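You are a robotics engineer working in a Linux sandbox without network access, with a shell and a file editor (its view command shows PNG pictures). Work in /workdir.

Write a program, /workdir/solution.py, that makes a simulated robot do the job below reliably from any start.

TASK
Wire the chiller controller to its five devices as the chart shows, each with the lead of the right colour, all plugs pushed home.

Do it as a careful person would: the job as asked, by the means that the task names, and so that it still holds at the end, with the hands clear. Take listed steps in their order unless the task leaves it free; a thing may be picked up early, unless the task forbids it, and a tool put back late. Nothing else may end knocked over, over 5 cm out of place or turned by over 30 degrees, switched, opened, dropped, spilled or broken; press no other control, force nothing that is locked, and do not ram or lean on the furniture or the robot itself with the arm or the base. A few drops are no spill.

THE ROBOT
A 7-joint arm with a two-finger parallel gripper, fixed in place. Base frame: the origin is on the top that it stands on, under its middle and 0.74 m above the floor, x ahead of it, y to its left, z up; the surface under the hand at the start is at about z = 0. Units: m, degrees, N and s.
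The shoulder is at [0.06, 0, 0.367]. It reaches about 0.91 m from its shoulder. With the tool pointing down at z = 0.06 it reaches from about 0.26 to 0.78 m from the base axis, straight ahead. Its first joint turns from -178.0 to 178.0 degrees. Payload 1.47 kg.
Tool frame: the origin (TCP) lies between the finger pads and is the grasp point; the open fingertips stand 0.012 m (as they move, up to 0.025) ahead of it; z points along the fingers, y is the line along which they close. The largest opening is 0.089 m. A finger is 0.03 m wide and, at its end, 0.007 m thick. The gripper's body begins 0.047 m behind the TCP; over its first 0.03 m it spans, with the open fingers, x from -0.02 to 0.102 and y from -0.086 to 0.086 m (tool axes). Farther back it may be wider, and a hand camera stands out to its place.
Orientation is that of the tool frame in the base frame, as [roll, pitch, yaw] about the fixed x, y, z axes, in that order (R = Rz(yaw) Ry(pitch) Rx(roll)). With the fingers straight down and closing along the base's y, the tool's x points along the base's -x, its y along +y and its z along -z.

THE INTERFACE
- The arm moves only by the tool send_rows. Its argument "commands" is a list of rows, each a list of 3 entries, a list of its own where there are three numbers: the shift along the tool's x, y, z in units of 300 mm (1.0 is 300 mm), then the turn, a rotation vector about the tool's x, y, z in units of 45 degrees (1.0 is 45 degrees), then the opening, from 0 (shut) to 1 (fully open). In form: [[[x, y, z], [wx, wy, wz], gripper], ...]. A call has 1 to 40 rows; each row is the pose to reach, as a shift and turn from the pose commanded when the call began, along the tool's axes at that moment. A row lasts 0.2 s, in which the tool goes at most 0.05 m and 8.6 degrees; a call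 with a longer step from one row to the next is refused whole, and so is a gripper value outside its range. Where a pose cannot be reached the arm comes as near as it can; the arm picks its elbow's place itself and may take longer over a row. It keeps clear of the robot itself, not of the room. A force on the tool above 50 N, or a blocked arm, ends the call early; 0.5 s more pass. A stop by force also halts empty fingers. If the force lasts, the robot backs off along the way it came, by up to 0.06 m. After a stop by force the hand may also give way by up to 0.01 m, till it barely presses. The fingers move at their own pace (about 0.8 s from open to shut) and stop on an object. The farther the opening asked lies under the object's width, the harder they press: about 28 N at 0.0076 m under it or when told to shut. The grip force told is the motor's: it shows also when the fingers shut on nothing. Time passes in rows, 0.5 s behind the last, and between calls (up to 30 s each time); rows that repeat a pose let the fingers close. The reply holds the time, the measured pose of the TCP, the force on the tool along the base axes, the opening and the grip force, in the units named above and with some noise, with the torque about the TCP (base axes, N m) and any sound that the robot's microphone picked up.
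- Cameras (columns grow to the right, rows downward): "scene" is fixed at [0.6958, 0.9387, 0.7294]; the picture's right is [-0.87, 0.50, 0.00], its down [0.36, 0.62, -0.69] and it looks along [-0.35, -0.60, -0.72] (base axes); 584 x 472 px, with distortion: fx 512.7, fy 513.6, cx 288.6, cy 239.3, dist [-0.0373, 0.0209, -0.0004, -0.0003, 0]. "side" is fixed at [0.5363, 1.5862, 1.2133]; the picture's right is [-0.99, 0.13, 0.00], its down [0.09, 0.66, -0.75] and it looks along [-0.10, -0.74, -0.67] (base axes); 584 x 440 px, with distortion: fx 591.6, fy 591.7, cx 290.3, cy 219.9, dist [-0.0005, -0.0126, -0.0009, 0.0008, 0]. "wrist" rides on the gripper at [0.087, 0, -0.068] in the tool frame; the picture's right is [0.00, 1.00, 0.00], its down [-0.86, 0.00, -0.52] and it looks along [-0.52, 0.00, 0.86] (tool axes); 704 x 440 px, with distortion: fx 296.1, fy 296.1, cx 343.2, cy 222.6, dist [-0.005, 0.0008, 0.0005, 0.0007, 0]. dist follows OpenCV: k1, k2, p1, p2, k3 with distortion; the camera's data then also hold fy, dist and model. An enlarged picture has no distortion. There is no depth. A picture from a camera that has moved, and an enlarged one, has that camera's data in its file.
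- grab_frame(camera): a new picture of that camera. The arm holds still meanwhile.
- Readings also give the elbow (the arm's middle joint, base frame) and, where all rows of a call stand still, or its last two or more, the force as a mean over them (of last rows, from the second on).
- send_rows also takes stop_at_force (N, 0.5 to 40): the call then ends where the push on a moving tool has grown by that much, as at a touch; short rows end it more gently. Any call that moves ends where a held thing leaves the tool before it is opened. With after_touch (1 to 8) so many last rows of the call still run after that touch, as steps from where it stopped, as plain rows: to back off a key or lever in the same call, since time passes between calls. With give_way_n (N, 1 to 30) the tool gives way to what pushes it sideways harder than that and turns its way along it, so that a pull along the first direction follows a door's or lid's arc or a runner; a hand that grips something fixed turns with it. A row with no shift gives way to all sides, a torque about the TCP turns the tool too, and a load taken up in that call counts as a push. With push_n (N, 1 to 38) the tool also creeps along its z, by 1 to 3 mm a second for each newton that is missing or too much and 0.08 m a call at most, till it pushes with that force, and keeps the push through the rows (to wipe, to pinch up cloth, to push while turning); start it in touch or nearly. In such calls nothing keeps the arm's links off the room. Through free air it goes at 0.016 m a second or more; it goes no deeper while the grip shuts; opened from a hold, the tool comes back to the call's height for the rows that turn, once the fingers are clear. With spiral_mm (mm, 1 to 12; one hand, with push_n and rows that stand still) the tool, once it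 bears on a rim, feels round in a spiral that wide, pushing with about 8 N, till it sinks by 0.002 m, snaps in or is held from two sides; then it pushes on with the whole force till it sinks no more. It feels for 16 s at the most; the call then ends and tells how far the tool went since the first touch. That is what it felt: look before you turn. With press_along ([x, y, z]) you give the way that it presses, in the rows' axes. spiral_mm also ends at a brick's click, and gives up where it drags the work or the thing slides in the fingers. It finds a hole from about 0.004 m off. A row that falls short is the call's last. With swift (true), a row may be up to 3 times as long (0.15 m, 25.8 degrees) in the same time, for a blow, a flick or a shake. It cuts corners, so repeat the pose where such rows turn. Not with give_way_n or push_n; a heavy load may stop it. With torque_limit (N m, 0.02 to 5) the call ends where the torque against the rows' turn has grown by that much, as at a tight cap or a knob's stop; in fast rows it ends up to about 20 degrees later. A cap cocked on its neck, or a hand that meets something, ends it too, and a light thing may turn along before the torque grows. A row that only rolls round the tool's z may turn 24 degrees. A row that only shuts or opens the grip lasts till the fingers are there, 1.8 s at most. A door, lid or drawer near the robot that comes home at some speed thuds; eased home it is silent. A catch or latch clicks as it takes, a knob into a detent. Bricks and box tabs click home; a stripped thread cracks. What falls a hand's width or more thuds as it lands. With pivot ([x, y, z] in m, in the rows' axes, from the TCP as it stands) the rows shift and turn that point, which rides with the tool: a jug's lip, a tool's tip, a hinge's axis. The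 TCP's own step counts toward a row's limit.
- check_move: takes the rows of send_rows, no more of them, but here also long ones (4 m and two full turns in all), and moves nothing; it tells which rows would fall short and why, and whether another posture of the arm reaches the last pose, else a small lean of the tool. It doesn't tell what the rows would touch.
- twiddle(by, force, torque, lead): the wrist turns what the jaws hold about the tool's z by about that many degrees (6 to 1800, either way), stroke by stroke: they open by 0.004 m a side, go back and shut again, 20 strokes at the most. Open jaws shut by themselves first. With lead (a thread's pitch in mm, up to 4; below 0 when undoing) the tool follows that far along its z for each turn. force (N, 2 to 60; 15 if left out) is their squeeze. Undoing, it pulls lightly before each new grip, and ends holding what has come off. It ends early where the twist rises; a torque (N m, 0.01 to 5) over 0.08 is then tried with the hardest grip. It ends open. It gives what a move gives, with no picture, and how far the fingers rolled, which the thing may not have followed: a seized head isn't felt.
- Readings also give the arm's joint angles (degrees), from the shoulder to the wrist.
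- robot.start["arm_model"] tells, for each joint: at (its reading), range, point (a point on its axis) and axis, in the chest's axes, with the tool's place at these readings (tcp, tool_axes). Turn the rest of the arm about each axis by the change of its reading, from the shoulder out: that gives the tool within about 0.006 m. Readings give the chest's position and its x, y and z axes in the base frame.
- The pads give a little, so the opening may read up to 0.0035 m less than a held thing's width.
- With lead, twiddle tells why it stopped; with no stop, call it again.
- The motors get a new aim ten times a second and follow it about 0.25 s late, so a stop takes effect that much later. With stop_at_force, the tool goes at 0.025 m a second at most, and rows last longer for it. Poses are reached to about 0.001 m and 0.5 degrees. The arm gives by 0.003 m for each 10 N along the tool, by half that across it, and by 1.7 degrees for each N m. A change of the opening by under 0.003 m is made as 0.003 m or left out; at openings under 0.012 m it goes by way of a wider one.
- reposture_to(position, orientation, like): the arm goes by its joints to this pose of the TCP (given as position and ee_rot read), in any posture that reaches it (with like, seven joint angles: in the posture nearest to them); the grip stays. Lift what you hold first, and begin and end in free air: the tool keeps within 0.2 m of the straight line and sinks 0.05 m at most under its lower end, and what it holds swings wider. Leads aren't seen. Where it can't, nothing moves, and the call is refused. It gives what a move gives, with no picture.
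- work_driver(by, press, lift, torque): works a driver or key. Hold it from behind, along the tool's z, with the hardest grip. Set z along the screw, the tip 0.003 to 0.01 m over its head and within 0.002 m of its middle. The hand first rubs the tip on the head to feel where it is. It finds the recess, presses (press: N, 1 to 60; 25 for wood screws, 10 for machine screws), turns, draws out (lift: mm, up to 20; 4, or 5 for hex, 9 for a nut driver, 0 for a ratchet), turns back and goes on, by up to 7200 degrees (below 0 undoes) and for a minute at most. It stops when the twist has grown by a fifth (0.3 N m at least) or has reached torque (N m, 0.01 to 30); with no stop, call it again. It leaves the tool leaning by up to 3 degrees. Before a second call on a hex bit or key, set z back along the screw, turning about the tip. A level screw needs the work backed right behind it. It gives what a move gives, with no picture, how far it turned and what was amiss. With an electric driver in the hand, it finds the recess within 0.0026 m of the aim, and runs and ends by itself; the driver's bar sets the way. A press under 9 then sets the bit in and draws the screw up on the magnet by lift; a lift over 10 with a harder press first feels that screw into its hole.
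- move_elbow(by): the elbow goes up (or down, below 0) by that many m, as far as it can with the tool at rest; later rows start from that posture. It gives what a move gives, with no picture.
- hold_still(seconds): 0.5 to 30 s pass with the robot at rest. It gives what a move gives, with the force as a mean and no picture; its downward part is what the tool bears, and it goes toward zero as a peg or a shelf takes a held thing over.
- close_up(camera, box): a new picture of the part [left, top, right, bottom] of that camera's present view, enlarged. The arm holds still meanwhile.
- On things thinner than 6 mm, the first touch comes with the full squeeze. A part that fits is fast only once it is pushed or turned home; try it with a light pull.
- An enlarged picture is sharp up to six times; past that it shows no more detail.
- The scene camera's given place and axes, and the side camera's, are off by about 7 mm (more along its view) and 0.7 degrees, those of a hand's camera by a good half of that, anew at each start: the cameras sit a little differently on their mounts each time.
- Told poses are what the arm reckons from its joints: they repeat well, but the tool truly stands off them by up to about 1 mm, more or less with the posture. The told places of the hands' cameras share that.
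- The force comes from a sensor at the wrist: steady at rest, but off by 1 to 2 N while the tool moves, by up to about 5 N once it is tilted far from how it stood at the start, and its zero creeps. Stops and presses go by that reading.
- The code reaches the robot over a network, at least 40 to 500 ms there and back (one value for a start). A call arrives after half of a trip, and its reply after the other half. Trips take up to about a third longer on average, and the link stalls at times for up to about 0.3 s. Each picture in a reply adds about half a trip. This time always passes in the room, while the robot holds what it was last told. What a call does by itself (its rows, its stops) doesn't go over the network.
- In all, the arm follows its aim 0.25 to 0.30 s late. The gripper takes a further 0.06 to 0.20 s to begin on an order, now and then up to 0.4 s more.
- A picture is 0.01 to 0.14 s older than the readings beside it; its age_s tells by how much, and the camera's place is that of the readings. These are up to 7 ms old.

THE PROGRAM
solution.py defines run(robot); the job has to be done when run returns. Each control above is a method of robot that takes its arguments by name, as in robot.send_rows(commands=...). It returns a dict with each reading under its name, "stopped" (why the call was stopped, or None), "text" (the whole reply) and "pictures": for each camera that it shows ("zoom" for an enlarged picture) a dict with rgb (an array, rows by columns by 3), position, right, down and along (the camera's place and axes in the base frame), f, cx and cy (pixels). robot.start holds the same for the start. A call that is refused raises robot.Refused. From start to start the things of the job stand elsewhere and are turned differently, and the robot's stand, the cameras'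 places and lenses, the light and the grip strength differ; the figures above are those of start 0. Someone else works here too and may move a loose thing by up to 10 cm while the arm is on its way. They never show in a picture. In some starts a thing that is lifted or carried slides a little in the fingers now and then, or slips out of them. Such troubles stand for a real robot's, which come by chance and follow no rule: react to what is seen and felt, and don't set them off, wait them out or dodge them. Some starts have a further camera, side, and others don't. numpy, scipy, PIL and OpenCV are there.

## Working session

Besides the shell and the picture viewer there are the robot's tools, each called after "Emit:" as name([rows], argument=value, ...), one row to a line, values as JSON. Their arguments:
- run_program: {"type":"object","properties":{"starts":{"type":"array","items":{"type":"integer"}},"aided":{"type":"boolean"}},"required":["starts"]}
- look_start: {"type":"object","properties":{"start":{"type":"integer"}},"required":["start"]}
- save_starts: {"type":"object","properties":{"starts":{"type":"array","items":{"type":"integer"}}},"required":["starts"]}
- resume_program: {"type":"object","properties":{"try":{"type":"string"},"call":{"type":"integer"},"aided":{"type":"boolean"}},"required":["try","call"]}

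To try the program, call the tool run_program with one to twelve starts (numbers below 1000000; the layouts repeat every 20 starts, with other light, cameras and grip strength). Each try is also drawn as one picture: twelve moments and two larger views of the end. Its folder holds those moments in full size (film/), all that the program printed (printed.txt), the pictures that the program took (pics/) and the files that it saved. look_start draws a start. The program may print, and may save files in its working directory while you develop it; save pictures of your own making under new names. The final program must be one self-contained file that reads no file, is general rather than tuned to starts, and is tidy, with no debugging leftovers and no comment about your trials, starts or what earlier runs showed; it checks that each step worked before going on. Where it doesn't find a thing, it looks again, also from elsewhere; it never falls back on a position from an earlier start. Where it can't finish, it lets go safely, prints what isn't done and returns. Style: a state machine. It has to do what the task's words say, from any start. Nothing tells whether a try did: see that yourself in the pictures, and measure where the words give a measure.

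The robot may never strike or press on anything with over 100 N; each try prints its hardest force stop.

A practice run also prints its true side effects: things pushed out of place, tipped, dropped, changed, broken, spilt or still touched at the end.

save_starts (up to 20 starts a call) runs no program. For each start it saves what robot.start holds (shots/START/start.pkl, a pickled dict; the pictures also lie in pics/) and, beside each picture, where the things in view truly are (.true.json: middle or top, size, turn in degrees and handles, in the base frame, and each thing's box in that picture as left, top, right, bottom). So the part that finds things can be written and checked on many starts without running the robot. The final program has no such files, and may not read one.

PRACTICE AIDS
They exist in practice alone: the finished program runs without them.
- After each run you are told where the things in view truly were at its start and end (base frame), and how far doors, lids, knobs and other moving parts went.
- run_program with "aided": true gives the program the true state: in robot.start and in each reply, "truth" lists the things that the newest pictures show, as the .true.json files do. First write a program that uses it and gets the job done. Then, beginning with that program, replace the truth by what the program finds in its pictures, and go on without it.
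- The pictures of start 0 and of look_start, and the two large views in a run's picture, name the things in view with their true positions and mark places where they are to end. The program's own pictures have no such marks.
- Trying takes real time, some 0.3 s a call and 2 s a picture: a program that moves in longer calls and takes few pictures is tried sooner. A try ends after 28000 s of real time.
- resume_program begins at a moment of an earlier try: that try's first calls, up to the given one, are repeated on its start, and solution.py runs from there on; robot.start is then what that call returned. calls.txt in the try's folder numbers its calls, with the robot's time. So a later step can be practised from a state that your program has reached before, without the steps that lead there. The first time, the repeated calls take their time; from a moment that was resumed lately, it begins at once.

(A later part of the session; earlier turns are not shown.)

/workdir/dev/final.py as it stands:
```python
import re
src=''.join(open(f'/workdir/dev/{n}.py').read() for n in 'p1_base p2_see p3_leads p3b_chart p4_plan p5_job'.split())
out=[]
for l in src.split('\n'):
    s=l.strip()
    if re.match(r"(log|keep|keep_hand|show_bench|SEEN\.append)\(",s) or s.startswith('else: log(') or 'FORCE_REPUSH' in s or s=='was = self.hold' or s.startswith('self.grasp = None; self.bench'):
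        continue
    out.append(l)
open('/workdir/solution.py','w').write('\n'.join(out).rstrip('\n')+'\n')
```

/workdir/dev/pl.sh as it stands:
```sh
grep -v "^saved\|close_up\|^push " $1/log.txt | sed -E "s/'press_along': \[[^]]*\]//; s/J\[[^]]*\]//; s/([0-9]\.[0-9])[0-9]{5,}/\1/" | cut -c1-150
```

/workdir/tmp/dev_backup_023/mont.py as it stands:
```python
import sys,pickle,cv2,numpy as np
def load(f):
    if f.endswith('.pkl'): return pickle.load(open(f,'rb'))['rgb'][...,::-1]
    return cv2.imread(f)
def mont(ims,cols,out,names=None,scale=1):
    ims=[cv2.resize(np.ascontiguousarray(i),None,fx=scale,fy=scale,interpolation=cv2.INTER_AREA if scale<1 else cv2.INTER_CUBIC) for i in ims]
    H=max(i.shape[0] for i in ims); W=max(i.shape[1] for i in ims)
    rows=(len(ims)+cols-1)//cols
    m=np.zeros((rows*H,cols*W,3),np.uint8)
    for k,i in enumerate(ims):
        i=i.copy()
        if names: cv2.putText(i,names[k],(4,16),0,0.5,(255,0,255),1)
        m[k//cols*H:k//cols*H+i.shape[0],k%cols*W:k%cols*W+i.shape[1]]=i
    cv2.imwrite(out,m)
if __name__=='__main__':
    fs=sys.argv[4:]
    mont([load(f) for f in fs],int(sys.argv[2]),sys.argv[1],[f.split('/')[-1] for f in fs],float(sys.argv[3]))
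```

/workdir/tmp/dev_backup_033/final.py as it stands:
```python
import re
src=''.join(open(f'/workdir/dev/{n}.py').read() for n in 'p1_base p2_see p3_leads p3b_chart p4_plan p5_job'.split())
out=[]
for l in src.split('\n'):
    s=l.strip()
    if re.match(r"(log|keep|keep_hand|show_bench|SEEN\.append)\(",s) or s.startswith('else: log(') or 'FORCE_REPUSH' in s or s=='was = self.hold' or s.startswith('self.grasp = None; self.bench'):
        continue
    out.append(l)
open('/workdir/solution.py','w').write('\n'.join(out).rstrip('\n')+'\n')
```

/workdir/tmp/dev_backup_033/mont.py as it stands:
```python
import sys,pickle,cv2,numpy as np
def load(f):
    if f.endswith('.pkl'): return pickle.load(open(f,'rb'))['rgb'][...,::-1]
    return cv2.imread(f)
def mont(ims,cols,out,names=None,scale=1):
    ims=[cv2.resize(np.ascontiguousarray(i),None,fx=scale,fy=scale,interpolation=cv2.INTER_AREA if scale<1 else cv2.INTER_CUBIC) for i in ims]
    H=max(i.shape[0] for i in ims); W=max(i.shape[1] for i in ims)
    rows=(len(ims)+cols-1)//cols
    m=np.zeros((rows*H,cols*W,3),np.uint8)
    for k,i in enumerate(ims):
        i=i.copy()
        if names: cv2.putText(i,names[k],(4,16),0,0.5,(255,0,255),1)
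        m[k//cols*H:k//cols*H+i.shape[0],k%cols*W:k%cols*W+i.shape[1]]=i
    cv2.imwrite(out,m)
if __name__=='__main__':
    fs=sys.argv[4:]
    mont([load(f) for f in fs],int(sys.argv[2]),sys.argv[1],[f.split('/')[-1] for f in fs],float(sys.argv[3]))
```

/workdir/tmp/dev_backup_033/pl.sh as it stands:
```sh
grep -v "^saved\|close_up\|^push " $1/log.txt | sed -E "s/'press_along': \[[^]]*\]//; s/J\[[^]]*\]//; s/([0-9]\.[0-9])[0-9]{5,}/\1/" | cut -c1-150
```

```bash
cd /workdir; bash dev/pl.sh runs/035_start46 | head -190; ls runs/035_start46/*bench*
```

```text
  #1 send 1  t701.6 p[252.9 -21.3 132.9] F[-0.   0.1 -0.6] w23.6/0.1  
STATE survey
  #2 repo 0  t703.7 p[  -0.3 -100.1  360.2] F[-0.   0.1 -0.7] w23.6/0.0  
   yellow [ 0.0028 -0.1444] h138 s1.00 lean 0 roll 0 clutter 0.51 pinned 0.00 cost -7.49
STATE pick
  #5 repo 0  t707.2 p[   5.7 -147.4  109.8] F[0.2 0.4 0.2] w23.6/0.0  
pick yellow at [   2. -143.] h140 moved [-1.  1.] s 0.91 0.91 0.42
lean 0 0 1
  #7 send 4  t709.4 p[   4.9 -145.5   64.8] F[ 0.1  0.1 -0.1] w23.6/0.0  
  #8 send 13 {'stop_at_force': 3} t712.7 p[   5.5 -145.8   25.7] F[-0.8  0.3  1.1] w23.6/0.1  ['stopped in row 13: the force on the tool changed by as
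  #9 send 2  t714.7 p[   5.5 -145.9   25.8] F[-0.1  0.5  0.5] w13.6/23.8  
gap 0.7 w 13.6
  #10 send 2  t715.7 p[   5.6 -146.2   37. ] F[-0.2 -0.2 -0.5] w12.8/26.5  ['stopped in row 2: the held thing left the tool; the commanded pose is now
TROUBLE a move was stopped: stopped in row 2: the held thing left the tool; the commanded pose is now the measured one
STATE recover
STATE put_down
put down [ 50. -90.]
  #11 send 4  t717.4 p[   5.2 -145.8   76.7] F[ 0.3 -0.1 -0.5] w14.0/27.0  ['stopped in row 4: the held thing left the tool; the commanded pose is now
TROUBLE a move was stopped: stopped in row 4: the held thing left the tool; the commanded pose is now the measured one
STATE recover
  #12 send 6 {'stop_at_force': 3} t720.6 p[   5.9 -145.4   25.8] F[0.2 0.2 0.4] w14.0/27.7  ['stopped in row 6: the force on the tool changed by as mu
  #13 send 2  t722.4 p[   5.9 -145.4   25.8] F[0.1 0.2 0. ] w24.0/0.0  
  #14 send 6  t724.4 p[   5.8 -145.5  110.4] F[-0.1  0.2  0. ] w24.0/0.0  
STATE survey
  #15 repo 0  t726.7 p[  -0.1 -100.2  360. ] F[-0.2  0.4 -0.9] w24.0/0.0  
   yellow [ 0.0031 -0.1416] h138 s1.01 lean 0 roll 0 clutter 0.44 pinned 0.00 cost -7.59
STATE pick
  #18 repo 0  t730.1 p[   6.4 -144.5  109.6] F[-0.1  0.1  0. ] w24.0/0.1  
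pick yellow at [   1. -140.] h141 moved [-2.  1.] s 0.92 0.92 0.42
lean 0 0 1
  #20 send 4  t732.3 p[   4.6 -143.1   65. ] F[ 0.1  0.1 -0.2] w24.0/0.1  
  #21 send 13 {'stop_at_force': 3} t735.5 p[   5.4 -143.6   25.6] F[0.4 0.2 0.5] w24.0/0.0  ['stopped in row 13: the force on the tool changed by as m
  #22 send 2  t738.9 p[   5.9 -146.8   30.8] F[-2.6 -1.8  7.9] w13.6/26.9  
gap 0.6 w 13.6
  #23 send 2  t740.1 p[   4.1 -143.3   37.4] F[ 0.1 -0.7 -0.4] w13.6/26.8  
  #24 send 16 {'stop_at_force': 4} t744.1 p[   3.9 -140.1  104.1] F[-0.4  1.8 -1.7] w13.6/26.8  ['stopped in row 16: the force on the tool changed by 
STATE put_back
put back [-5. 25. -0.]
  #25 send 18 {'stop_at_force': 5} t748.4 p[  -0.5 -120.6   30.5] F[ 0.2 -0.6  0.4] w13.6/27.4  ['stopped in row 18: the force on the tool changed by 
  #26 send 2  t749.8 p[  -0.5 -120.8   30.4] F[ 0.1 -0.8 -0.1] w23.6/0.0  
TROUBLE the yellow lead is caught
STATE recover
  #27 send 2  t751.0 p[  -0.5 -120.8   30.5] F[ 0.  -0.7  0. ] w23.6/0.1  
  #28 send 6  t753.0 p[  -0.  -121.1  115.5] F[0.3 0.3 0.1] w23.6/0.1  
STATE survey
  #29 repo 0  t755.4 p[  -0.3 -100.3  360.4] F[-0.3  0.6 -0.7] w23.6/0.0  
   yellow [-0.0061 -0.1124] h147 s0.84 lean 0 roll 0 clutter 1.36 pinned 0.00 cost -3.66
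STATE pick
  #32 repo 0  t758.8 p[  -2.4 -114.5  109.6] F[ 0.1  0.4 -0.2] w23.6/0.0  
pick yellow at [  -7. -112.] h149 moved [-1.  1.] s 0.83 0.83 0.40
lean 0 0 1
  #34 send 4  t761.0 p[  -3.2 -114.3   64.7] F[0.1 0.4 0.2] w23.6/0.1  
  #35 send 13 {'stop_at_force': 3} t763.5 p[  -2.5 -114.2   41.4] F[0.3 0.8 1.6] w23.6/0.1  ['stopped in row 9: the force on the tool changed by as mu
TROUBLE the fingers came down on something
STATE recover
  #36 send 2  t764.7 p[  -2.7 -113.6   41.6] F[0.1 0.4 1.1] w23.6/0.0  
  #37 send 6  t766.7 p[  -3.2 -113.4  126.3] F[-0.   0.1 -0.2] w23.6/0.1  
STATE survey
  #38 repo 0  t769.2 p[   0.7 -100.5  360.4] F[-0.1  0.3 -0.3] w23.6/0.0  
   yellow [-0.0069 -0.1131] h148 s0.84 lean 0 roll 0 clutter 1.46 pinned 0.00 cost -1.06
  #41 repo 0  t771.7 p[-119.8  -99.9  359.6] F[-0.3  0.4 -0.4] w23.6/0.1  
   yellow [-0.0055 -0.1128] h147 s0.86 lean 0 roll 0 clutter 1.39 pinned 0.00 cost -1.18
  #44 repo 0  t775.1 p[ 120.4 -100.1  360. ] F[-0.1  0.4 -0.6] w23.6/0.1  
   yellow [-0.0077 -0.1137] h148 s0.83 lean 0 roll 0 clutter 1.52 pinned 0.00 cost -0.98
STATE tug
tug yellow at [ 263. -130.] to [236. -74.] h-151 swing 13 way 0.15 lean 20 -6
  #47 repo 0  t778.6 p[ 219.7 -141.2  109.5] F[ 0.3  0.  -0.5] w23.6/0.1  
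  #48 send 4  t780.3 p[ 235.5 -137.3   68. ] F[0.5 0.2 0.1] w23.6/0.1  
  #49 send 13 {'stop_at_force': 3} t783.5 p[ 248.9 -133.6   30.6] F[-0.3  0.4  1.1] w23.6/0.1  ['stopped in row 13: the force on the tool changed by a
  #50 send 2  t785.1 p[ 248.8 -133.7   30.5] F[ 0.3  0.1 -0.2] w2.4/27.3  
gap 0.2 w 2.4
  #51 send 15 {'stop_at_force': 6} t788.9 p[ 247.2 -125.7   96. ] F[-0.2  0.2 -0.4] w2.4/26.6  
  #52 send 12 {'stop_at_force': 6} t790.9 p[ 239.7 -102.2   97.1] F[ 0.  -0.1 -0.4] w2.4/26.9  ['out of reach, approached as far as the arm can: row 6
  #53 send 15 {'stop_at_force': 4} t793.3 p[ 238.1 -101.8   64.2] F[-0.2  0.2 -0.2] w2.4/26.6  ['out of reach, approached as far as the arm can: row 8
  #54 send 2  t794.9 p[ 238.2 -101.8   64.3] F[0.1 0.4 0.1] w24.4/0.3  
  #55 send 6  t796.9 p[ 221.3 -107.   147.6] F[0.1 0.3 0. ] w24.4/0.1  
STATE survey
  #56 repo 0  t799.0 p[  -0.6 -100.1  360.3] F[-0.4  0.3 -0.7] w24.4/0.0  
   yellow [-0.0203 -0.1162] h143 s0.98 lean 0 roll 0 clutter 2.48 pinned 0.00 cost -2.98
STATE pick
  #59 repo 0  t802.4 p[ -16.9 -118.2  109.5] F[0.1 0.3 0.2] w24.4/0.0  
pick yellow at [ -19. -117.] h145 moved [ 1. -1.] s 0.86 0.86 0.48
lean 0 0 1
  #61 send 4  t804.6 p[ -15.2 -119.2   64.9] F[0.2 0.1 0.2] w24.4/0.1  
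  #62 send 13 {'stop_at_force': 3} t807.1 p[ -14.3 -119.5   41.2] F[0.2 0.5 1.6] w24.0/0.1  ['stopped in row 9: the force on the tool changed by as mu
TROUBLE the fingers came down on something
STATE recover
  #63 send 2  t808.3 p[ -14.3 -119.7   41.2] F[0.4 0.4 1. ] w24.4/0.0  
  #64 send 6  t810.3 p[ -15.6 -119.8  125.9] F[-0.   0.4  0. ] w24.4/0.0  
STATE survey
  #65 repo 0  t812.7 p[   0.  -100.3  360.4] F[-0.2  0.5 -0.2] w24.4/0.0  
   yellow [-0.0202 -0.1163] h144 s0.96 lean 0 roll 0 clutter 2.33 pinned 0.00 cost -0.54
STATE pick
  #68 repo 0  t816.2 p[ -17.3 -119.5  109.7] F[0.1 0.2 0.2] w24.4/0.1  
pick yellow at [ -18. -118.] h146 moved [ 2. -2.] s 0.85 0.85 0.45
lean 0 0 1
  #70 send 4  t818.4 p[ -14.2 -120.5   65.1] F[0.1 0.1 0.1] w24.4/0.1  
  #71 send 13 {'stop_at_force': 3} t820.9 p[ -13.3 -120.6   40. ] F[0.2 0.6 0.5] w24.4/1.0  ['stopped in row 9: the force on the tool changed by as mu
TROUBLE the fingers came down on something
STATE recover
  #72 send 2  t822.1 p[ -14.  -120.2   40.4] F[0.4 0.3 0.1] w24.4/0.6  
  #73 send 6  t824.1 p[ -14.8 -120.3  126.1] F[0.4 0.  0.2] w24.4/0.0  
STATE survey
  #74 repo 0  t826.5 p[   0.2 -100.1  360.6] F[-0.1  0.4 -0.6] w24.4/0.0  
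   yellow [-0.0196 -0.1168] h146 s0.99 lean 0 roll 0 clutter 2.49 pinned 0.00 cost 2.00
  #77 repo 0  t829.0 p[-119.9 -100.7  360.5] F[ 0.1  0.1 -0.2] w24.4/0.0  
   yellow [-0.0165 -0.1179] h145 s0.96 lean 0 roll 0 clutter 2.52 pinned 0.00 cost 4.63
  #80 repo 0  t832.4 p[120.4 -99.7 360.1] F[ 0.   0.  -0.5] w24.4/0.1  
   yellow [-0.0215 -0.1162] h146 s0.92 lean 0 roll 0 clutter 2.29 pinned 0.00 cost -0.46
STATE pick
  #83 repo 0  t835.9 p[ -17.9 -118.5  109.9] F[0.1 0.4 0. ] w24.4/0.1  
pick yellow at [ -19. -117.] h148 moved [ 3. -1.] s 0.84 0.84 0.48
lean 0 0 1
  #85 send 4  t838.1 p[ -15.9 -119.5   65.1] F[0.2 0.2 0. ] w24.4/0.0  
  #86 send 13 {'stop_at_force': 3} t840.8 p[ -14.8 -119.8   37.8] F[0.3 1.  1.4] w24.4/0.1  ['stopped in row 10: the force on the tool changed by as m
TROUBLE the fingers came down on something
STATE recover
  #87 send 2  t842.0 p[ -14.9 -119.9   37.9] F[0.6 0.6 1.3] w24.4/0.0  
  #88 send 6  t844.0 p[ -15.5 -119.9  123. ] F[-0.   0.3  0. ] w24.4/0.0  
STATE survey
  #89 repo 0  t846.5 p[  0.7 -99.8 360.4] F[-0.1  0.2 -0.3] w24.4/0.1  
   yellow [-0.0185 -0.1157] h144 s0.99 lean 0 roll 0 clutter 2.50 pinned 0.00 cost 4.52
  #92 repo 0  t849.0 p[-120.4 -100.5  359.8] F[-0.   0.6 -0.2] w24.4/0.0  
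   yellow [-0.0207 -0.1153] h-24 s0.92 lean 0 roll 0 clutter 0.83 pinned 0.00 cost 3.08
  #95 repo 0  t852.3 p[120.7 -99.9 360.5] F[-0.2  0.5 -0.2] w24.4/0.0  
   yellow [-0.0224 -0.1141] h145 s0.99 lean 0 roll 0 clutter 2.44 pinned 0.00 cost 1.98
STATE tug
tug yellow at [ 275. -117.] to [246. -65.] h-149 swing 11 way 0.13 lean -30 6
  #98 repo 0  t858.5 p[ 222.5 -136.5  104.1] F[ 0.6  0.3 -0.2] w24.4/0.1  
  #99 send 4  t860.1 p[ 244.1 -128.1   65.6] F[ 0.4  0.1 -0.1] w24.4/0.1  
  #100 send 13 {'stop_at_force': 3} t863.5 p[ 264.6 -121.1   31.3] F[0.8 0.1 0.7] w24.4/0.1  ['stopped in row 13: the force on the tool changed by as 
  #101 send 2  t865.3 p[ 264.6 -121.1   31.3] F[0.5 0.4 0. ] w3.6/27.1  
gap -0.6 w 3.6
  #102 send 15 {'stop_at_force': 6} t869.1 p[ 259.6 -111.9   96.1] F[ 0.8  0.5 -0.8] w3.6/26.9  
  #103 send 11 {'stop_at_force': 6} t871.1 p[250.7 -89.   97.5] F[ 0.2 -0.1 -0.3] w3.6/26.6  ['out of reach, approached as far as the arm can: row 6 (
  #104 send 15 {'stop_at_force': 4} t873.3 p[249.1 -89.3  69.6] F[-0.3 -0.4  0.1] w3.6/26.5  ['out of reach, approached as far as the arm can: row 7 (
  #105 send 2  t874.9 p[249.  -89.2  69.4] F[0.3 0.  0.2] w24.4/0.0  
  #106 send 6  t876.9 p[228.3 -97.4 150.9] F[-0.   0.1  0.3] w24.4/0.1  
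STATE survey
  #107 repo 0  t880.7 p[   0.2 -100.4  360.2] F[ 0.1  0.5 -0.5] w24.4/0.0  
   yellow [-0.0245 -0.122 ] h141 s0.96 lean 0 roll 0 clutter 1.89 pinned 0.00 cost 1.50
STATE pick
  #110 repo 0  t884.0 p[ -21.1 -125.   109.4] F[-0.1  0.4  0.1] w24.4/0.1  
pick yellow at [ -25. -122.] h144 moved [-0. -0.] s 0.71 0.71 0.41
lean 0 0 1
  #112 send 4  t886.2 p[ -20.8 -125.2   65.4] F[0.2 0.1 0. ] w24.4/0.2  
  #113 send 13 {'stop_at_force': 3} t888.9 p[ -20.3 -125.    38.2] F[0.6 0.1 1.8] w24.4/0.1  ['stopped in row 9: the force on the tool changed by as m
TROUBLE the fingers came down on something
STATE recover
  #114 send 2  t890.1 p[ -21.  -124.5   38.6] F[ 0.7 -0.1  1.4] w24.4/0.2  
  #115 send 6  t892.0 p[ -21.5 -124.   123.4] F[ 0.2  0.1 -0.1] w24.4/0.1  
STATE survey
  #116 repo 0  t894.5 p[  0.4 -99.6 360. ] F[-0.3  0.3 -0.8] w24.4/0.0  
   yellow [-0.0239 -0.1215] h143 s0.98 lean 0 roll 0 clutter 2.14 pinned 0.00 cost 4.20
  #119 repo 0  t897.0 p[-120.1 -100.   359.8] F[-0.1  0.1  0. ] w24.4/0.1  
   yellow [-0.0208 -0.1226] h142 s0.91 lean 0 roll 0 clutter 2.02 pinned 0.00 cost 4.30
  #122 repo 0  t900.3 p[120.3 -99.9 359.3] F[ 0.1  0.4 -0.8] w24.4/0.0  
   yellow [-0.0266 -0.1198] h143 s0.98 lean 0 roll 0 clutter 2.33 pinned 0.00 cost 4.40
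STATE tug
tug yellow at [  84. -177.] to [ 131. -168.] h161 swing 61 way 0.34 lean 0 0
  #125 repo 0  t904.1 p[  88.1 -178.5  109.9] F[-0.4  0.1 -0.4] w24.4/0.0  
  #126 send 4  t905.8 p[  88.2 -178.5   65. ] F[-0.1  0.2  0.2] w24.4/0.0  
  #127 send 13 {'stop_at_force': 3} t908.8 p[  89.2 -178.3   31.4] F[0.4 0.2 1.3] w24.4/0.5  ['stopped in row 11: the force on the tool changed by as 
  #128 send 2  t910.4 p[  87.9 -178.6   31.4] F[0.3 0.4 0. ] w3.2/26.4  
gap 6.4 w 3.2
  #129 send 14 {'stop_at_force': 6} t914.0 p[  92.8 -176.9   90.9] F[0.7 0.3 0. ] w3.2/26.9  
  #130 send 10 {'stop_at_force': 6} t916.8 p[ 130.2 -168.7  100.1] F[0.1 0.2 0.1] w3.2/26.8  
  #131 send 16 {'stop_at_force': 4} t920.8 p[ 129.6 -169.1   30. ] F[-0.3  0.4  2.9] w3.2/26.7  
  #132 send 2  t922.1 p[ 129.4 -168.8   30.3] F[ 1.1 -0.4  2.5] w24.0/0.0  
  #133 send 6  t924.1 p[ 128.2 -168.   114.9] F[0.2 0.2 0.1] w24.4/0.1  
STATE survey
  #134 repo 0  t928.0 p[   0.6 -100.   360.2] F[ 0.1  0.2 -0.4] w24.4/0.1  
   yellow [-0.007  -0.1491] h147 s1.01 lean 0 roll 0 clutter 0.42 pinned 0.00 cost -7.62
STATE pick
  #137 repo 0  t931.5 p[  -3.1 -150.9  109.8] F[0.1 0.4 0.2] w24.4/0.0  
pick yellow at [  -7. -148.] h148 moved [-0.  1.] s 0.90 0.90 0.45
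lean 0 0 1
  #139 send 4  t933.7 p[  -3.8 -149.8   65.4] F[0.2 0.4 0.1] w24.4/0.0  
  #140 send 13 {'stop_at_force': 3} t936.6 p[  -3.2 -150.1   32.6] F[0.3 0.6 0.2] w24.4/0.1  ['stopped in row 11: the force on the tool changed by as 
  #141 send 2  t938.2 p[  -3.1 -150.1   32.9] F[0.4 0.5 0.9] w13.2/26.8  
gap 7.6 w 13.2
  #142 send 2  t939.4 p[  -3.8 -150.1   44.8] F[ 0.1 -0.1 -0.1] w12.8/26.7  
  #143 send 15 {'stop_at_force': 4} t943.2 p[  -4.5 -149.7  109.8] F[ 0.4  0.4 -0.3] w12.8/26.9  
STATE line_up
  #144 repo 0  t945.6 p[ 140.3 -129.4  132.9] F[ 0.1  0.1 -0.1] w12.8/26.5  
  #145 send 6  t947.6 p[ 140.1 -129.1   83.2] F[0.4 0.1 0.2] w12.8/26.8  
hold -4.0 21.8 0 -> -3.3 25.7 0.2 s0.91
STATE insert
  #147 send 6  t950.3 p[ 40.6 -68.4  95.9] F[0.4 0.1 0.1] w12.8/26.9  
  #148 send 6  t952.4 p[ 40.1 -46.9  65.5] F[0.3 0.1 0.1] w12.8/27.2  
runs/035_start46/k001_bench.png
runs/035_start46/k003_bench.png
runs/035_start46/k005_bench.png
runs/035_start46/k007_bench.png
runs/035_start46/k008_bench.png
runs/035_start46/k010_bench.png
runs/035_start46/k012_bench.png
runs/035_start46/k014_bench.png
runs/035_start46/k015_bench.png
runs/035_start46/k017_bench.png
runs/035_start46/k018_bench.png
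runs/035_start46/k023_bench.png
```

```bash
cd /workdir; cp tmp/dev_backup_033/p5_job.py dev/p5_job.py; python dev/mont.py tmp/m.png 1 1 runs/035_start46/k005_bench.png runs/035_start46/k007_bench.png runs/035_start46/k017_bench.png runs/035_start46/k018_bench.png; sed -n '/^class Bench/,$p' dev/p3_leads.py
```

```text
class Bench:
    """A map of the bench in front of the panel, in the unit's frame: where each colour of lead lies."""

    STEP = 0.001

    def __init__(self, views, box):
        """`box` is the part of the bench to map: (x0, y0, x1, y1)."""
        self.corner = np.array([box[0], box[1], 0.005])
        xs, ys = np.arange(0, box[2] - box[0], self.STEP), np.arange(0, box[3] - box[1], self.STEP)
        self.points = grid(self.corner, (1, 0, 0), xs, INWARD, ys)
        image, self.known = np.zeros(self.points.shape, np.float32), np.zeros(self.points.shape[:2], bool)
        for view in views:
            fresh = view.shows(self.points, 2) & ~view.behind_stand(self.points) & ~self.known
            pixel = np.linalg.norm(self.points.mean((0, 1)) - view.place) / view.focal[0]
            smooth = cv2.GaussianBlur(balanced(view), (0, 0), max(0.3, 0.35 * self.STEP / pixel))
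            image[fresh] = view.sample(smooth, self.points)[fresh]
            self.known |= fresh
        dim = ((cv2.blur(image.mean(2), (3, 3)) < 0.45) & self.known).astype(np.uint8)
        bulky = cv2.morphologyEx(dim, cv2.MORPH_OPEN, cv2.getStructuringElement(cv2.MORPH_ELLIPSE, (37, 37)))
        self.known &= cv2.dilate(bulky, np.ones((25, 25), np.uint8)) == 0
        self.image = image * self.known[..., None]
        self.maps = tints(self.image)
        self.maps["black"] = darkness(self.image, self.maps, 25) * self.known
        self.taken = sum(self.maps.values()) > 0.5
        disc = cv2.getStructuringElement(cv2.MORPH_ELLIPSE, (11, 11))
        self.thick = np.any([cv2.morphologyEx((layer > 0.5).astype(np.uint8), cv2.MORPH_OPEN, disc)
                             for layer in self.maps.values()], 0)

    def at(self, layer, points):
        pixels = ((np.asarray(points) - self.corner)[..., :2] / self.STEP).astype(np.float32).reshape(1, -1, 2)
        values = cv2.remap(layer.astype(np.float32), pixels[..., 0], pixels[..., 1], cv2.INTER_LINEAR)
        return values.reshape(np.shape(points)[:-1])

    def front_edge(self):
        """The y of the bench's front edge, or of the end of the map where that shows none."""
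        middle = np.abs(self.points[0, :, 0]) < 0.2
        rows = np.median(self.image[:, middle], 1)
        ys, known = self.points[:, 0, 1], self.known[:, middle].mean(1) > 0.5
        steps = np.abs(rows[4:] - rows[:-4]).max(1) > 0.05
        return max(ys[known].min(), *ys[2:-2][steps & (ys[2:-2] < -0.28)], -1.0)

    def looped(self, colours):
        """A map of what lies under the leads of these colours, or between them and the panel."""
        cords = sum((self.maps[colour] for colour in colours), np.zeros(self.known.shape)) > 0.5
        disc = cv2.getStructuringElement(cv2.MORPH_ELLIPSE, (17, 17))
        _, parts = cv2.connectedComponents(1 - cv2.dilate(cords.astype(np.uint8), disc), connectivity=4)
        outside = parts == 1 + np.bincount(parts.ravel())[1:].argmax()
        return cv2.erode(1 - outside.astype(np.uint8), disc)

    def cord(self, colour, start):
        """Points along a colour's cord, in order of their way from the one nearest to `start`, and those ways."""
        depth = cv2.distanceTransform((self.maps[colour] > 0.5).astype(np.uint8), cv2.DIST_L2, 3)
        smooth = cv2.GaussianBlur(depth, (0, 0), 1.0)
        points = self.points[(depth > 1.5) & (smooth > 0.93 * cv2.dilate(smooth, np.ones((3, 3), np.uint8)))]
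        points = points[np.unique(np.round(points / 0.003), axis=0, return_index=True)[1]]
        if len(points) == 0:
            return points, np.zeros(0)
        apart = cdist(points, points)
        ways = dijkstra(apart * (apart < 0.025), indices=np.linalg.norm(points - start, axis=1).argmin())
        order = np.argsort(ways)[:np.isfinite(ways).sum()]
        return points[order], ways[order]

    def plugs(self, colour):
        """The plugs of a colour that lie on the bench, the clearest first."""
        own = self.maps[colour]
        solid = cv2.GaussianBlur(own, (0, 0), 4.0)
        peaks = np.argwhere((solid > 0.6) & (solid == cv2.dilate(solid, np.ones((9, 9), np.uint8))))
        found = []
        for j, i in sorted(peaks, key=lambda p: -solid[tuple(p)])[:40]:
            if all(np.linalg.norm(self.points[j, i, :2] - p.place[:2]) > 0.012 for p in found if p.score > 0.9):
                found.append(self.plug_near(colour, self.points[j, i]))
        kept, enough = [], 0.85 if colour == "black" else 0.62
        for plug in sorted(found, key=lambda p: -p.score):
            if plug.score > enough and all(np.linalg.norm(plug.place - p.place) > 0.013 for p in kept):
                kept.append(plug)
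        return kept

    def plug_near(self, colour, point):
        def patch(along, across):
            return np.array([(a, b, 0.0) for a in along for b in across]) / 1000

        body, boot = patch(range(-12, 13, 3), (-4.5, 0, 4.5)), patch((-19.5, -21, -22.5), (-1, 1))
        beside = np.vstack([patch(range(-12, 13, 4), (-11, 11)), patch((-21, -24), (-7, 7))])
        ahead = patch((19, 21, 23), (-5.5, 5.5))
        pin, cord = patch((27, 30, 33, 36), (-2, 0, 2)), patch((-27, -30, -33, -36), (-2, 0, 2))
        own, dark, tail = self.maps[colour], self.maps["black"], 0.25 if colour == "black" else 0.1

        def scores(poses):
            axes = Rotation.from_rotvec(np.radians(poses[:, 2:]) * UP).as_matrix()

            def mean(layer, part):
                return self.at(layer, np.einsum("nij,mj->nmi", axes, part) + poses[:, None] * (1, 1, 0)).mean(1)

            return (0.8 * mean(own, body) - 0.5 * mean(own, beside) - 0.3 * mean(own, ahead)
                    + 0.12 * mean(dark, boot) + tail * (mean(own, cord) - mean(own, pin)))

        poses = np.array([(*(point + shift * direction(h))[:2], h) for h in range(0, 360, 10)
                          for shift in np.arange(-0.012, 0.013, 0.003)])
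        best, cost = refine(lambda q: -scores(q[None])[0], poses[scores(poses).argmax()], (0.002, 0.002, 6.0), 0.1)
        return Plug(colour, (best[0], best[1], BODY_RADIUS), wrap(best[2]), -cost)
```

View /workdir/tmp/m.png

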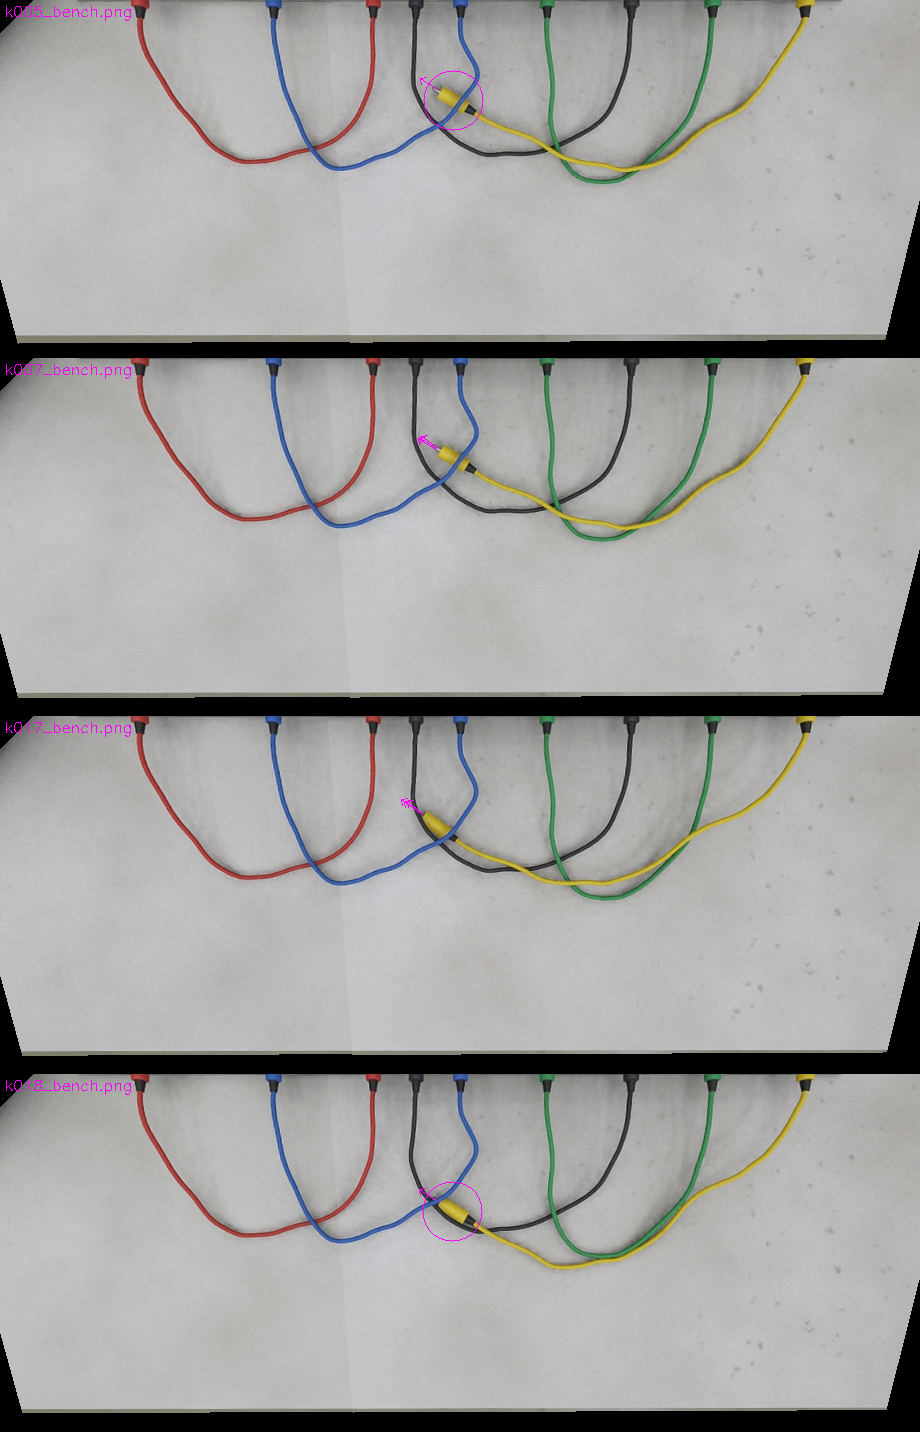

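```bash
cd /workdir; python dev/final.py; python -m py_compile solution.py; wc -l solution.py; awk 'length>120' solution.py; grep -n "log(\|SEEN\|keep(\|keep_hand\|show_bench\|FORCE_REPUSH\|open(\|pickle\|truth" solution.py; python - <<'E'
import ast,re,collections
src=open('/workdir/solution.py').read(); t=ast.parse(src)
words=collections.Counter(re.findall(r'[A-Za-z_]\w*',src))
names=set()
for n in ast.walk(t):
    if isinstance(n,(ast.FunctionDef,ast.ClassDef)): names.add(n.name)
    if isinstance(n,ast.Name) and isinstance(n.ctx,ast.Store): names.add(n.id)
    if isinstance(n,ast.Attribute) and isinstance(n.ctx,ast.Store): names.add(n.attr)
    if isinstance(n,ast.alias): names.add(n.asname or n.name)
print('once only:',[n for n in names if words[n]<2])
for f in ast.walk(t):
    if isinstance(f,ast.FunctionDef):
        st={n.id for n in ast.walk(f) if isinstance(n,ast.Name) and isinstance(n.ctx,ast.Store)}|{a.arg for a in f.args.args}
        ld={n.id for n in ast.walk(f) if isinstance(n,ast.Name) and isinstance(n.ctx,ast.Load)}
        u=st-ld-{'_','self'}
        if u: print(f.name,u)
import builtins
defined=names|{a.arg for f in ast.walk(t) if isinstance(f,(ast.FunctionDef,ast.Lambda)) for a in f.args.args+([f.args.kwarg] if f.args.kwarg else [])+([f.args.vararg] if f.args.vararg else [])}|set(dir(builtins))|{h.name for h in ast.walk(t) if isinstance(h,ast.ExceptHandler)}
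print('undefined:',{n.id for n in ast.walk(t) if isinstance(n,ast.Name)}-defined)
E
cp solution.py tmp/sol_final_b.py; diff tmp/sol_final_a.py tmp/sol_final_b.py
```

```text
1416 solution.py
466:        light = np.log(image.max(2) + 0.01)
once only: []
undefined: set()
12c12
< UP, INWARD = np.array([0.0, 0.0, 1.0]), np.array([0.0, 1.0, 0.0])
---
> UP, INWARD, ACROSS = np.array([(0.0, 0.0, 1.0), (0.0, 1.0, 0.0), (1.0, 0.0, 1.0)])
25c25
< # The hand, and a box round the robot's stand in the base frame.
---
> # The hand, how it gives under a load, and a box round the robot's stand in the base frame.
26a27
> GIVE = np.array([0.00015, 0.00015, 0.0003])  # m for each N, along the tool's axes
214,217c215,218
<     def press(self, way, force, rows=10):
<         """Creeps along `way` until the tool pushes with `force`."""
<         self.call("send_rows", commands=[self.row()] * rows, push_n=float(np.clip(force, 1.0, 38.0)),
<                   press_along=(self.axes.T @ way).tolist())
---
>     def press(self, force, shift=(0.0, 0.0, 0.0), rows=10):
>         """Creeps towards the panel until the tool pushes with `force`, and moves sideways by `shift` meanwhile."""
>         self.call("send_rows", commands=[self.row(self.axes.T @ shift)] * rows,
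>                   push_n=float(np.clip(force, 1.0, 38.0)), press_along=(self.axes.T @ INWARD).tolist())
758c759
<     """A way to take a plug from the bench, with the fingertips down on it."""
---
>     """A way to take a plug from the bench, with the fingertips down on it. It is expected to `tilt` when lifted."""
760c761
<     def __init__(self, plug, lean, roll, side):
---
>     def __init__(self, plug, lean, roll, side, tilt):
767,768c768,769
<         self.hold = Hold(*((plug.place - self.place) @ self.axes)[::2], lean)
<         self.cost = 0.02 * abs(lean) + 0.02 * abs(roll) + 1.5 * (not self.hold.firm)
---
>         self.hold = Hold(*((plug.place - self.place) @ self.axes)[::2], lean + tilt)
>         self.cost = 0.02 * abs(self.hold.lean) + 0.02 * abs(roll) + 1.5 * (not self.hold.firm)
813c814
<     def grasp(self, plug, rolls=(0, 6, -6, 12, -12, 18, -18)):
---
>     def grasp(self, plug, tilt=0.0, rolls=(0, 6, -6, 12, -12, 18, -18)):
816c817
<         grasps = [Grasp(plug, lean, roll, side) for lean in (0, 10, 20, -10, -20, 30, 40, -30)
---
>         grasps = [Grasp(plug, lean, roll, side, tilt) for lean in (0, 10, 20, -10, -20, 30, 40, -30)
899c900
< MOST_TAKES, MOST_PUSHES, MOST_SETBACKS = 14, 6, 30
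---
> MOST_TAKES, MOST_PUSHES, MOST_SETBACKS = 20, 6, 30
915a917
>         self.tilts = {colour: [0.0, 0.0] for colour in COLOURS}
921c923,924
<         self.offset, self.depth, self.bias, self.misses, self.pushes = np.zeros(3), 0.0, 0.0, 0, 0
---
>         self.offset, self.line, self.bias, self.eased = np.zeros((4, 3))
>         self.depth, self.misses, self.pushes = 0.0, 0, 0
982a986,997
>     def slacken(self):
>         """Follows the pull of a cord that is taut round the empty fingers, so that it drops off them."""
>         hand = self.hand
>         for _ in range(3):
>             pull = hand.force * (1, 1, 0)
>             if np.linalg.norm(pull) < 4.0:
>                 return
>             place = hand.place + 0.035 * unit(pull)
>             if self.planner.room(place, hand.axes) < 0.003:
>                 return
>             hand.move(place, step=0.005, rest=4)
> 
1019a1035,1038
>     def grasp_of(self, plug):
>         """A way to take a plug, allowing for a tilt in the fingers that spoilt both of its lead's last holds."""
>         return self.planner.grasp(plug, np.median([0.0, *self.tilts[plug.colour][-2:]]))
> 
1093c1112
<             grasp = self.planner.grasp(plug)
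---
>             grasp = self.grasp_of(plug)
1101a1121
>         self.slacken()
1132c1152
<             rough, grasp = grasp, self.planner.grasp(self.look_closely(grasp.plug))
---
>             rough, grasp = grasp, self.grasp_of(self.look_closely(grasp.plug))
1189c1209
<         spots = []
---
>         spots, looped = [], bench.looped(set(self.filled.values()) - {self.colour})
1194c1214,1215
<                 cost = 2 * clutter(bench, spot) + self.failed_at(spot) + 10 * self.planner.discomfort(spot.place)
---
>                 cost = (2 * clutter(bench, spot) + 4 * bench.at(looped, near).mean() + self.failed_at(spot)
>                         + 10 * self.planner.discomfort(spot.place))
1197c1218
<             grasps = [self.planner.grasp(either, (0, 6, -6)) for either in (spot, spot.reversed())]
---
>             grasps = [self.planner.grasp(either, rolls=(0, 6, -6)) for either in (spot, spot.reversed())]
1220c1241,1243
<         hand.move(target + 0.1 * UP, tool_axes(grasp.plug.heading + swing), step=0.005, stop_at_force=6)
---
>         if hand.move(target + 0.1 * UP, tool_axes(grasp.plug.heading + swing), step=0.005, stop_at_force=6):
>             back = (grasp.place - hand.place) * (1, 1, 0)
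>             hand.move(hand.place + back * 0.04 / max(0.04, np.linalg.norm(back)), step=0.005)
1249a1273,1285
>     def begin_push(self):
>         """Notes the line to push along, and what the force sensor reads with no load."""
>         hand = self.hand
>         self.line, self.bias, self.eased, hand.snapped = hand.place, hand.force, np.zeros(3), False
> 
>     def push(self, force):
>         """Pushes the plug in, and makes up for the arm's bending, which would cock it in its socket."""
>         hand = self.hand
>         strain = hand.axes @ (GIVE * (hand.axes.T @ ((hand.force - self.bias) * ACROSS)))
>         shift = np.clip(self.line - hand.place + strain, -0.002, 0.002) * ACROSS
>         self.eased = self.eased + shift
>         hand.press(force - self.bias[1], shift)
> 
1258a1295
>         self.tilts[self.colour].append(0.0 if self.hold.firm else self.hold.lean - self.grasp.lean)
1273,1275c1310,1312
<         self.bias, hand.snapped = -hand.force @ INWARD, False
<         hand.press(INWARD, self.bias + 4)
<         touch = hand.place[1]
---
>         self.begin_push()
>         self.push(4)
>         touch, self.line = hand.place[1], hand.place
1277c1314
<             hand.press(INWARD, self.bias + 12)
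---
>             hand.press(12 - self.bias[1])
1293c1330
<             hand.press(INWARD, self.bias + force)
---
>             self.push(force)
1297c1334
<         hand.press(INWARD, self.bias + 1, rows=6)
---
>         hand.press(1 - self.bias[1], -self.eased, rows=6)
1326c1363
<         self.bias, hand.snapped = -hand.force @ INWARD, False
---
>         self.begin_push()
```

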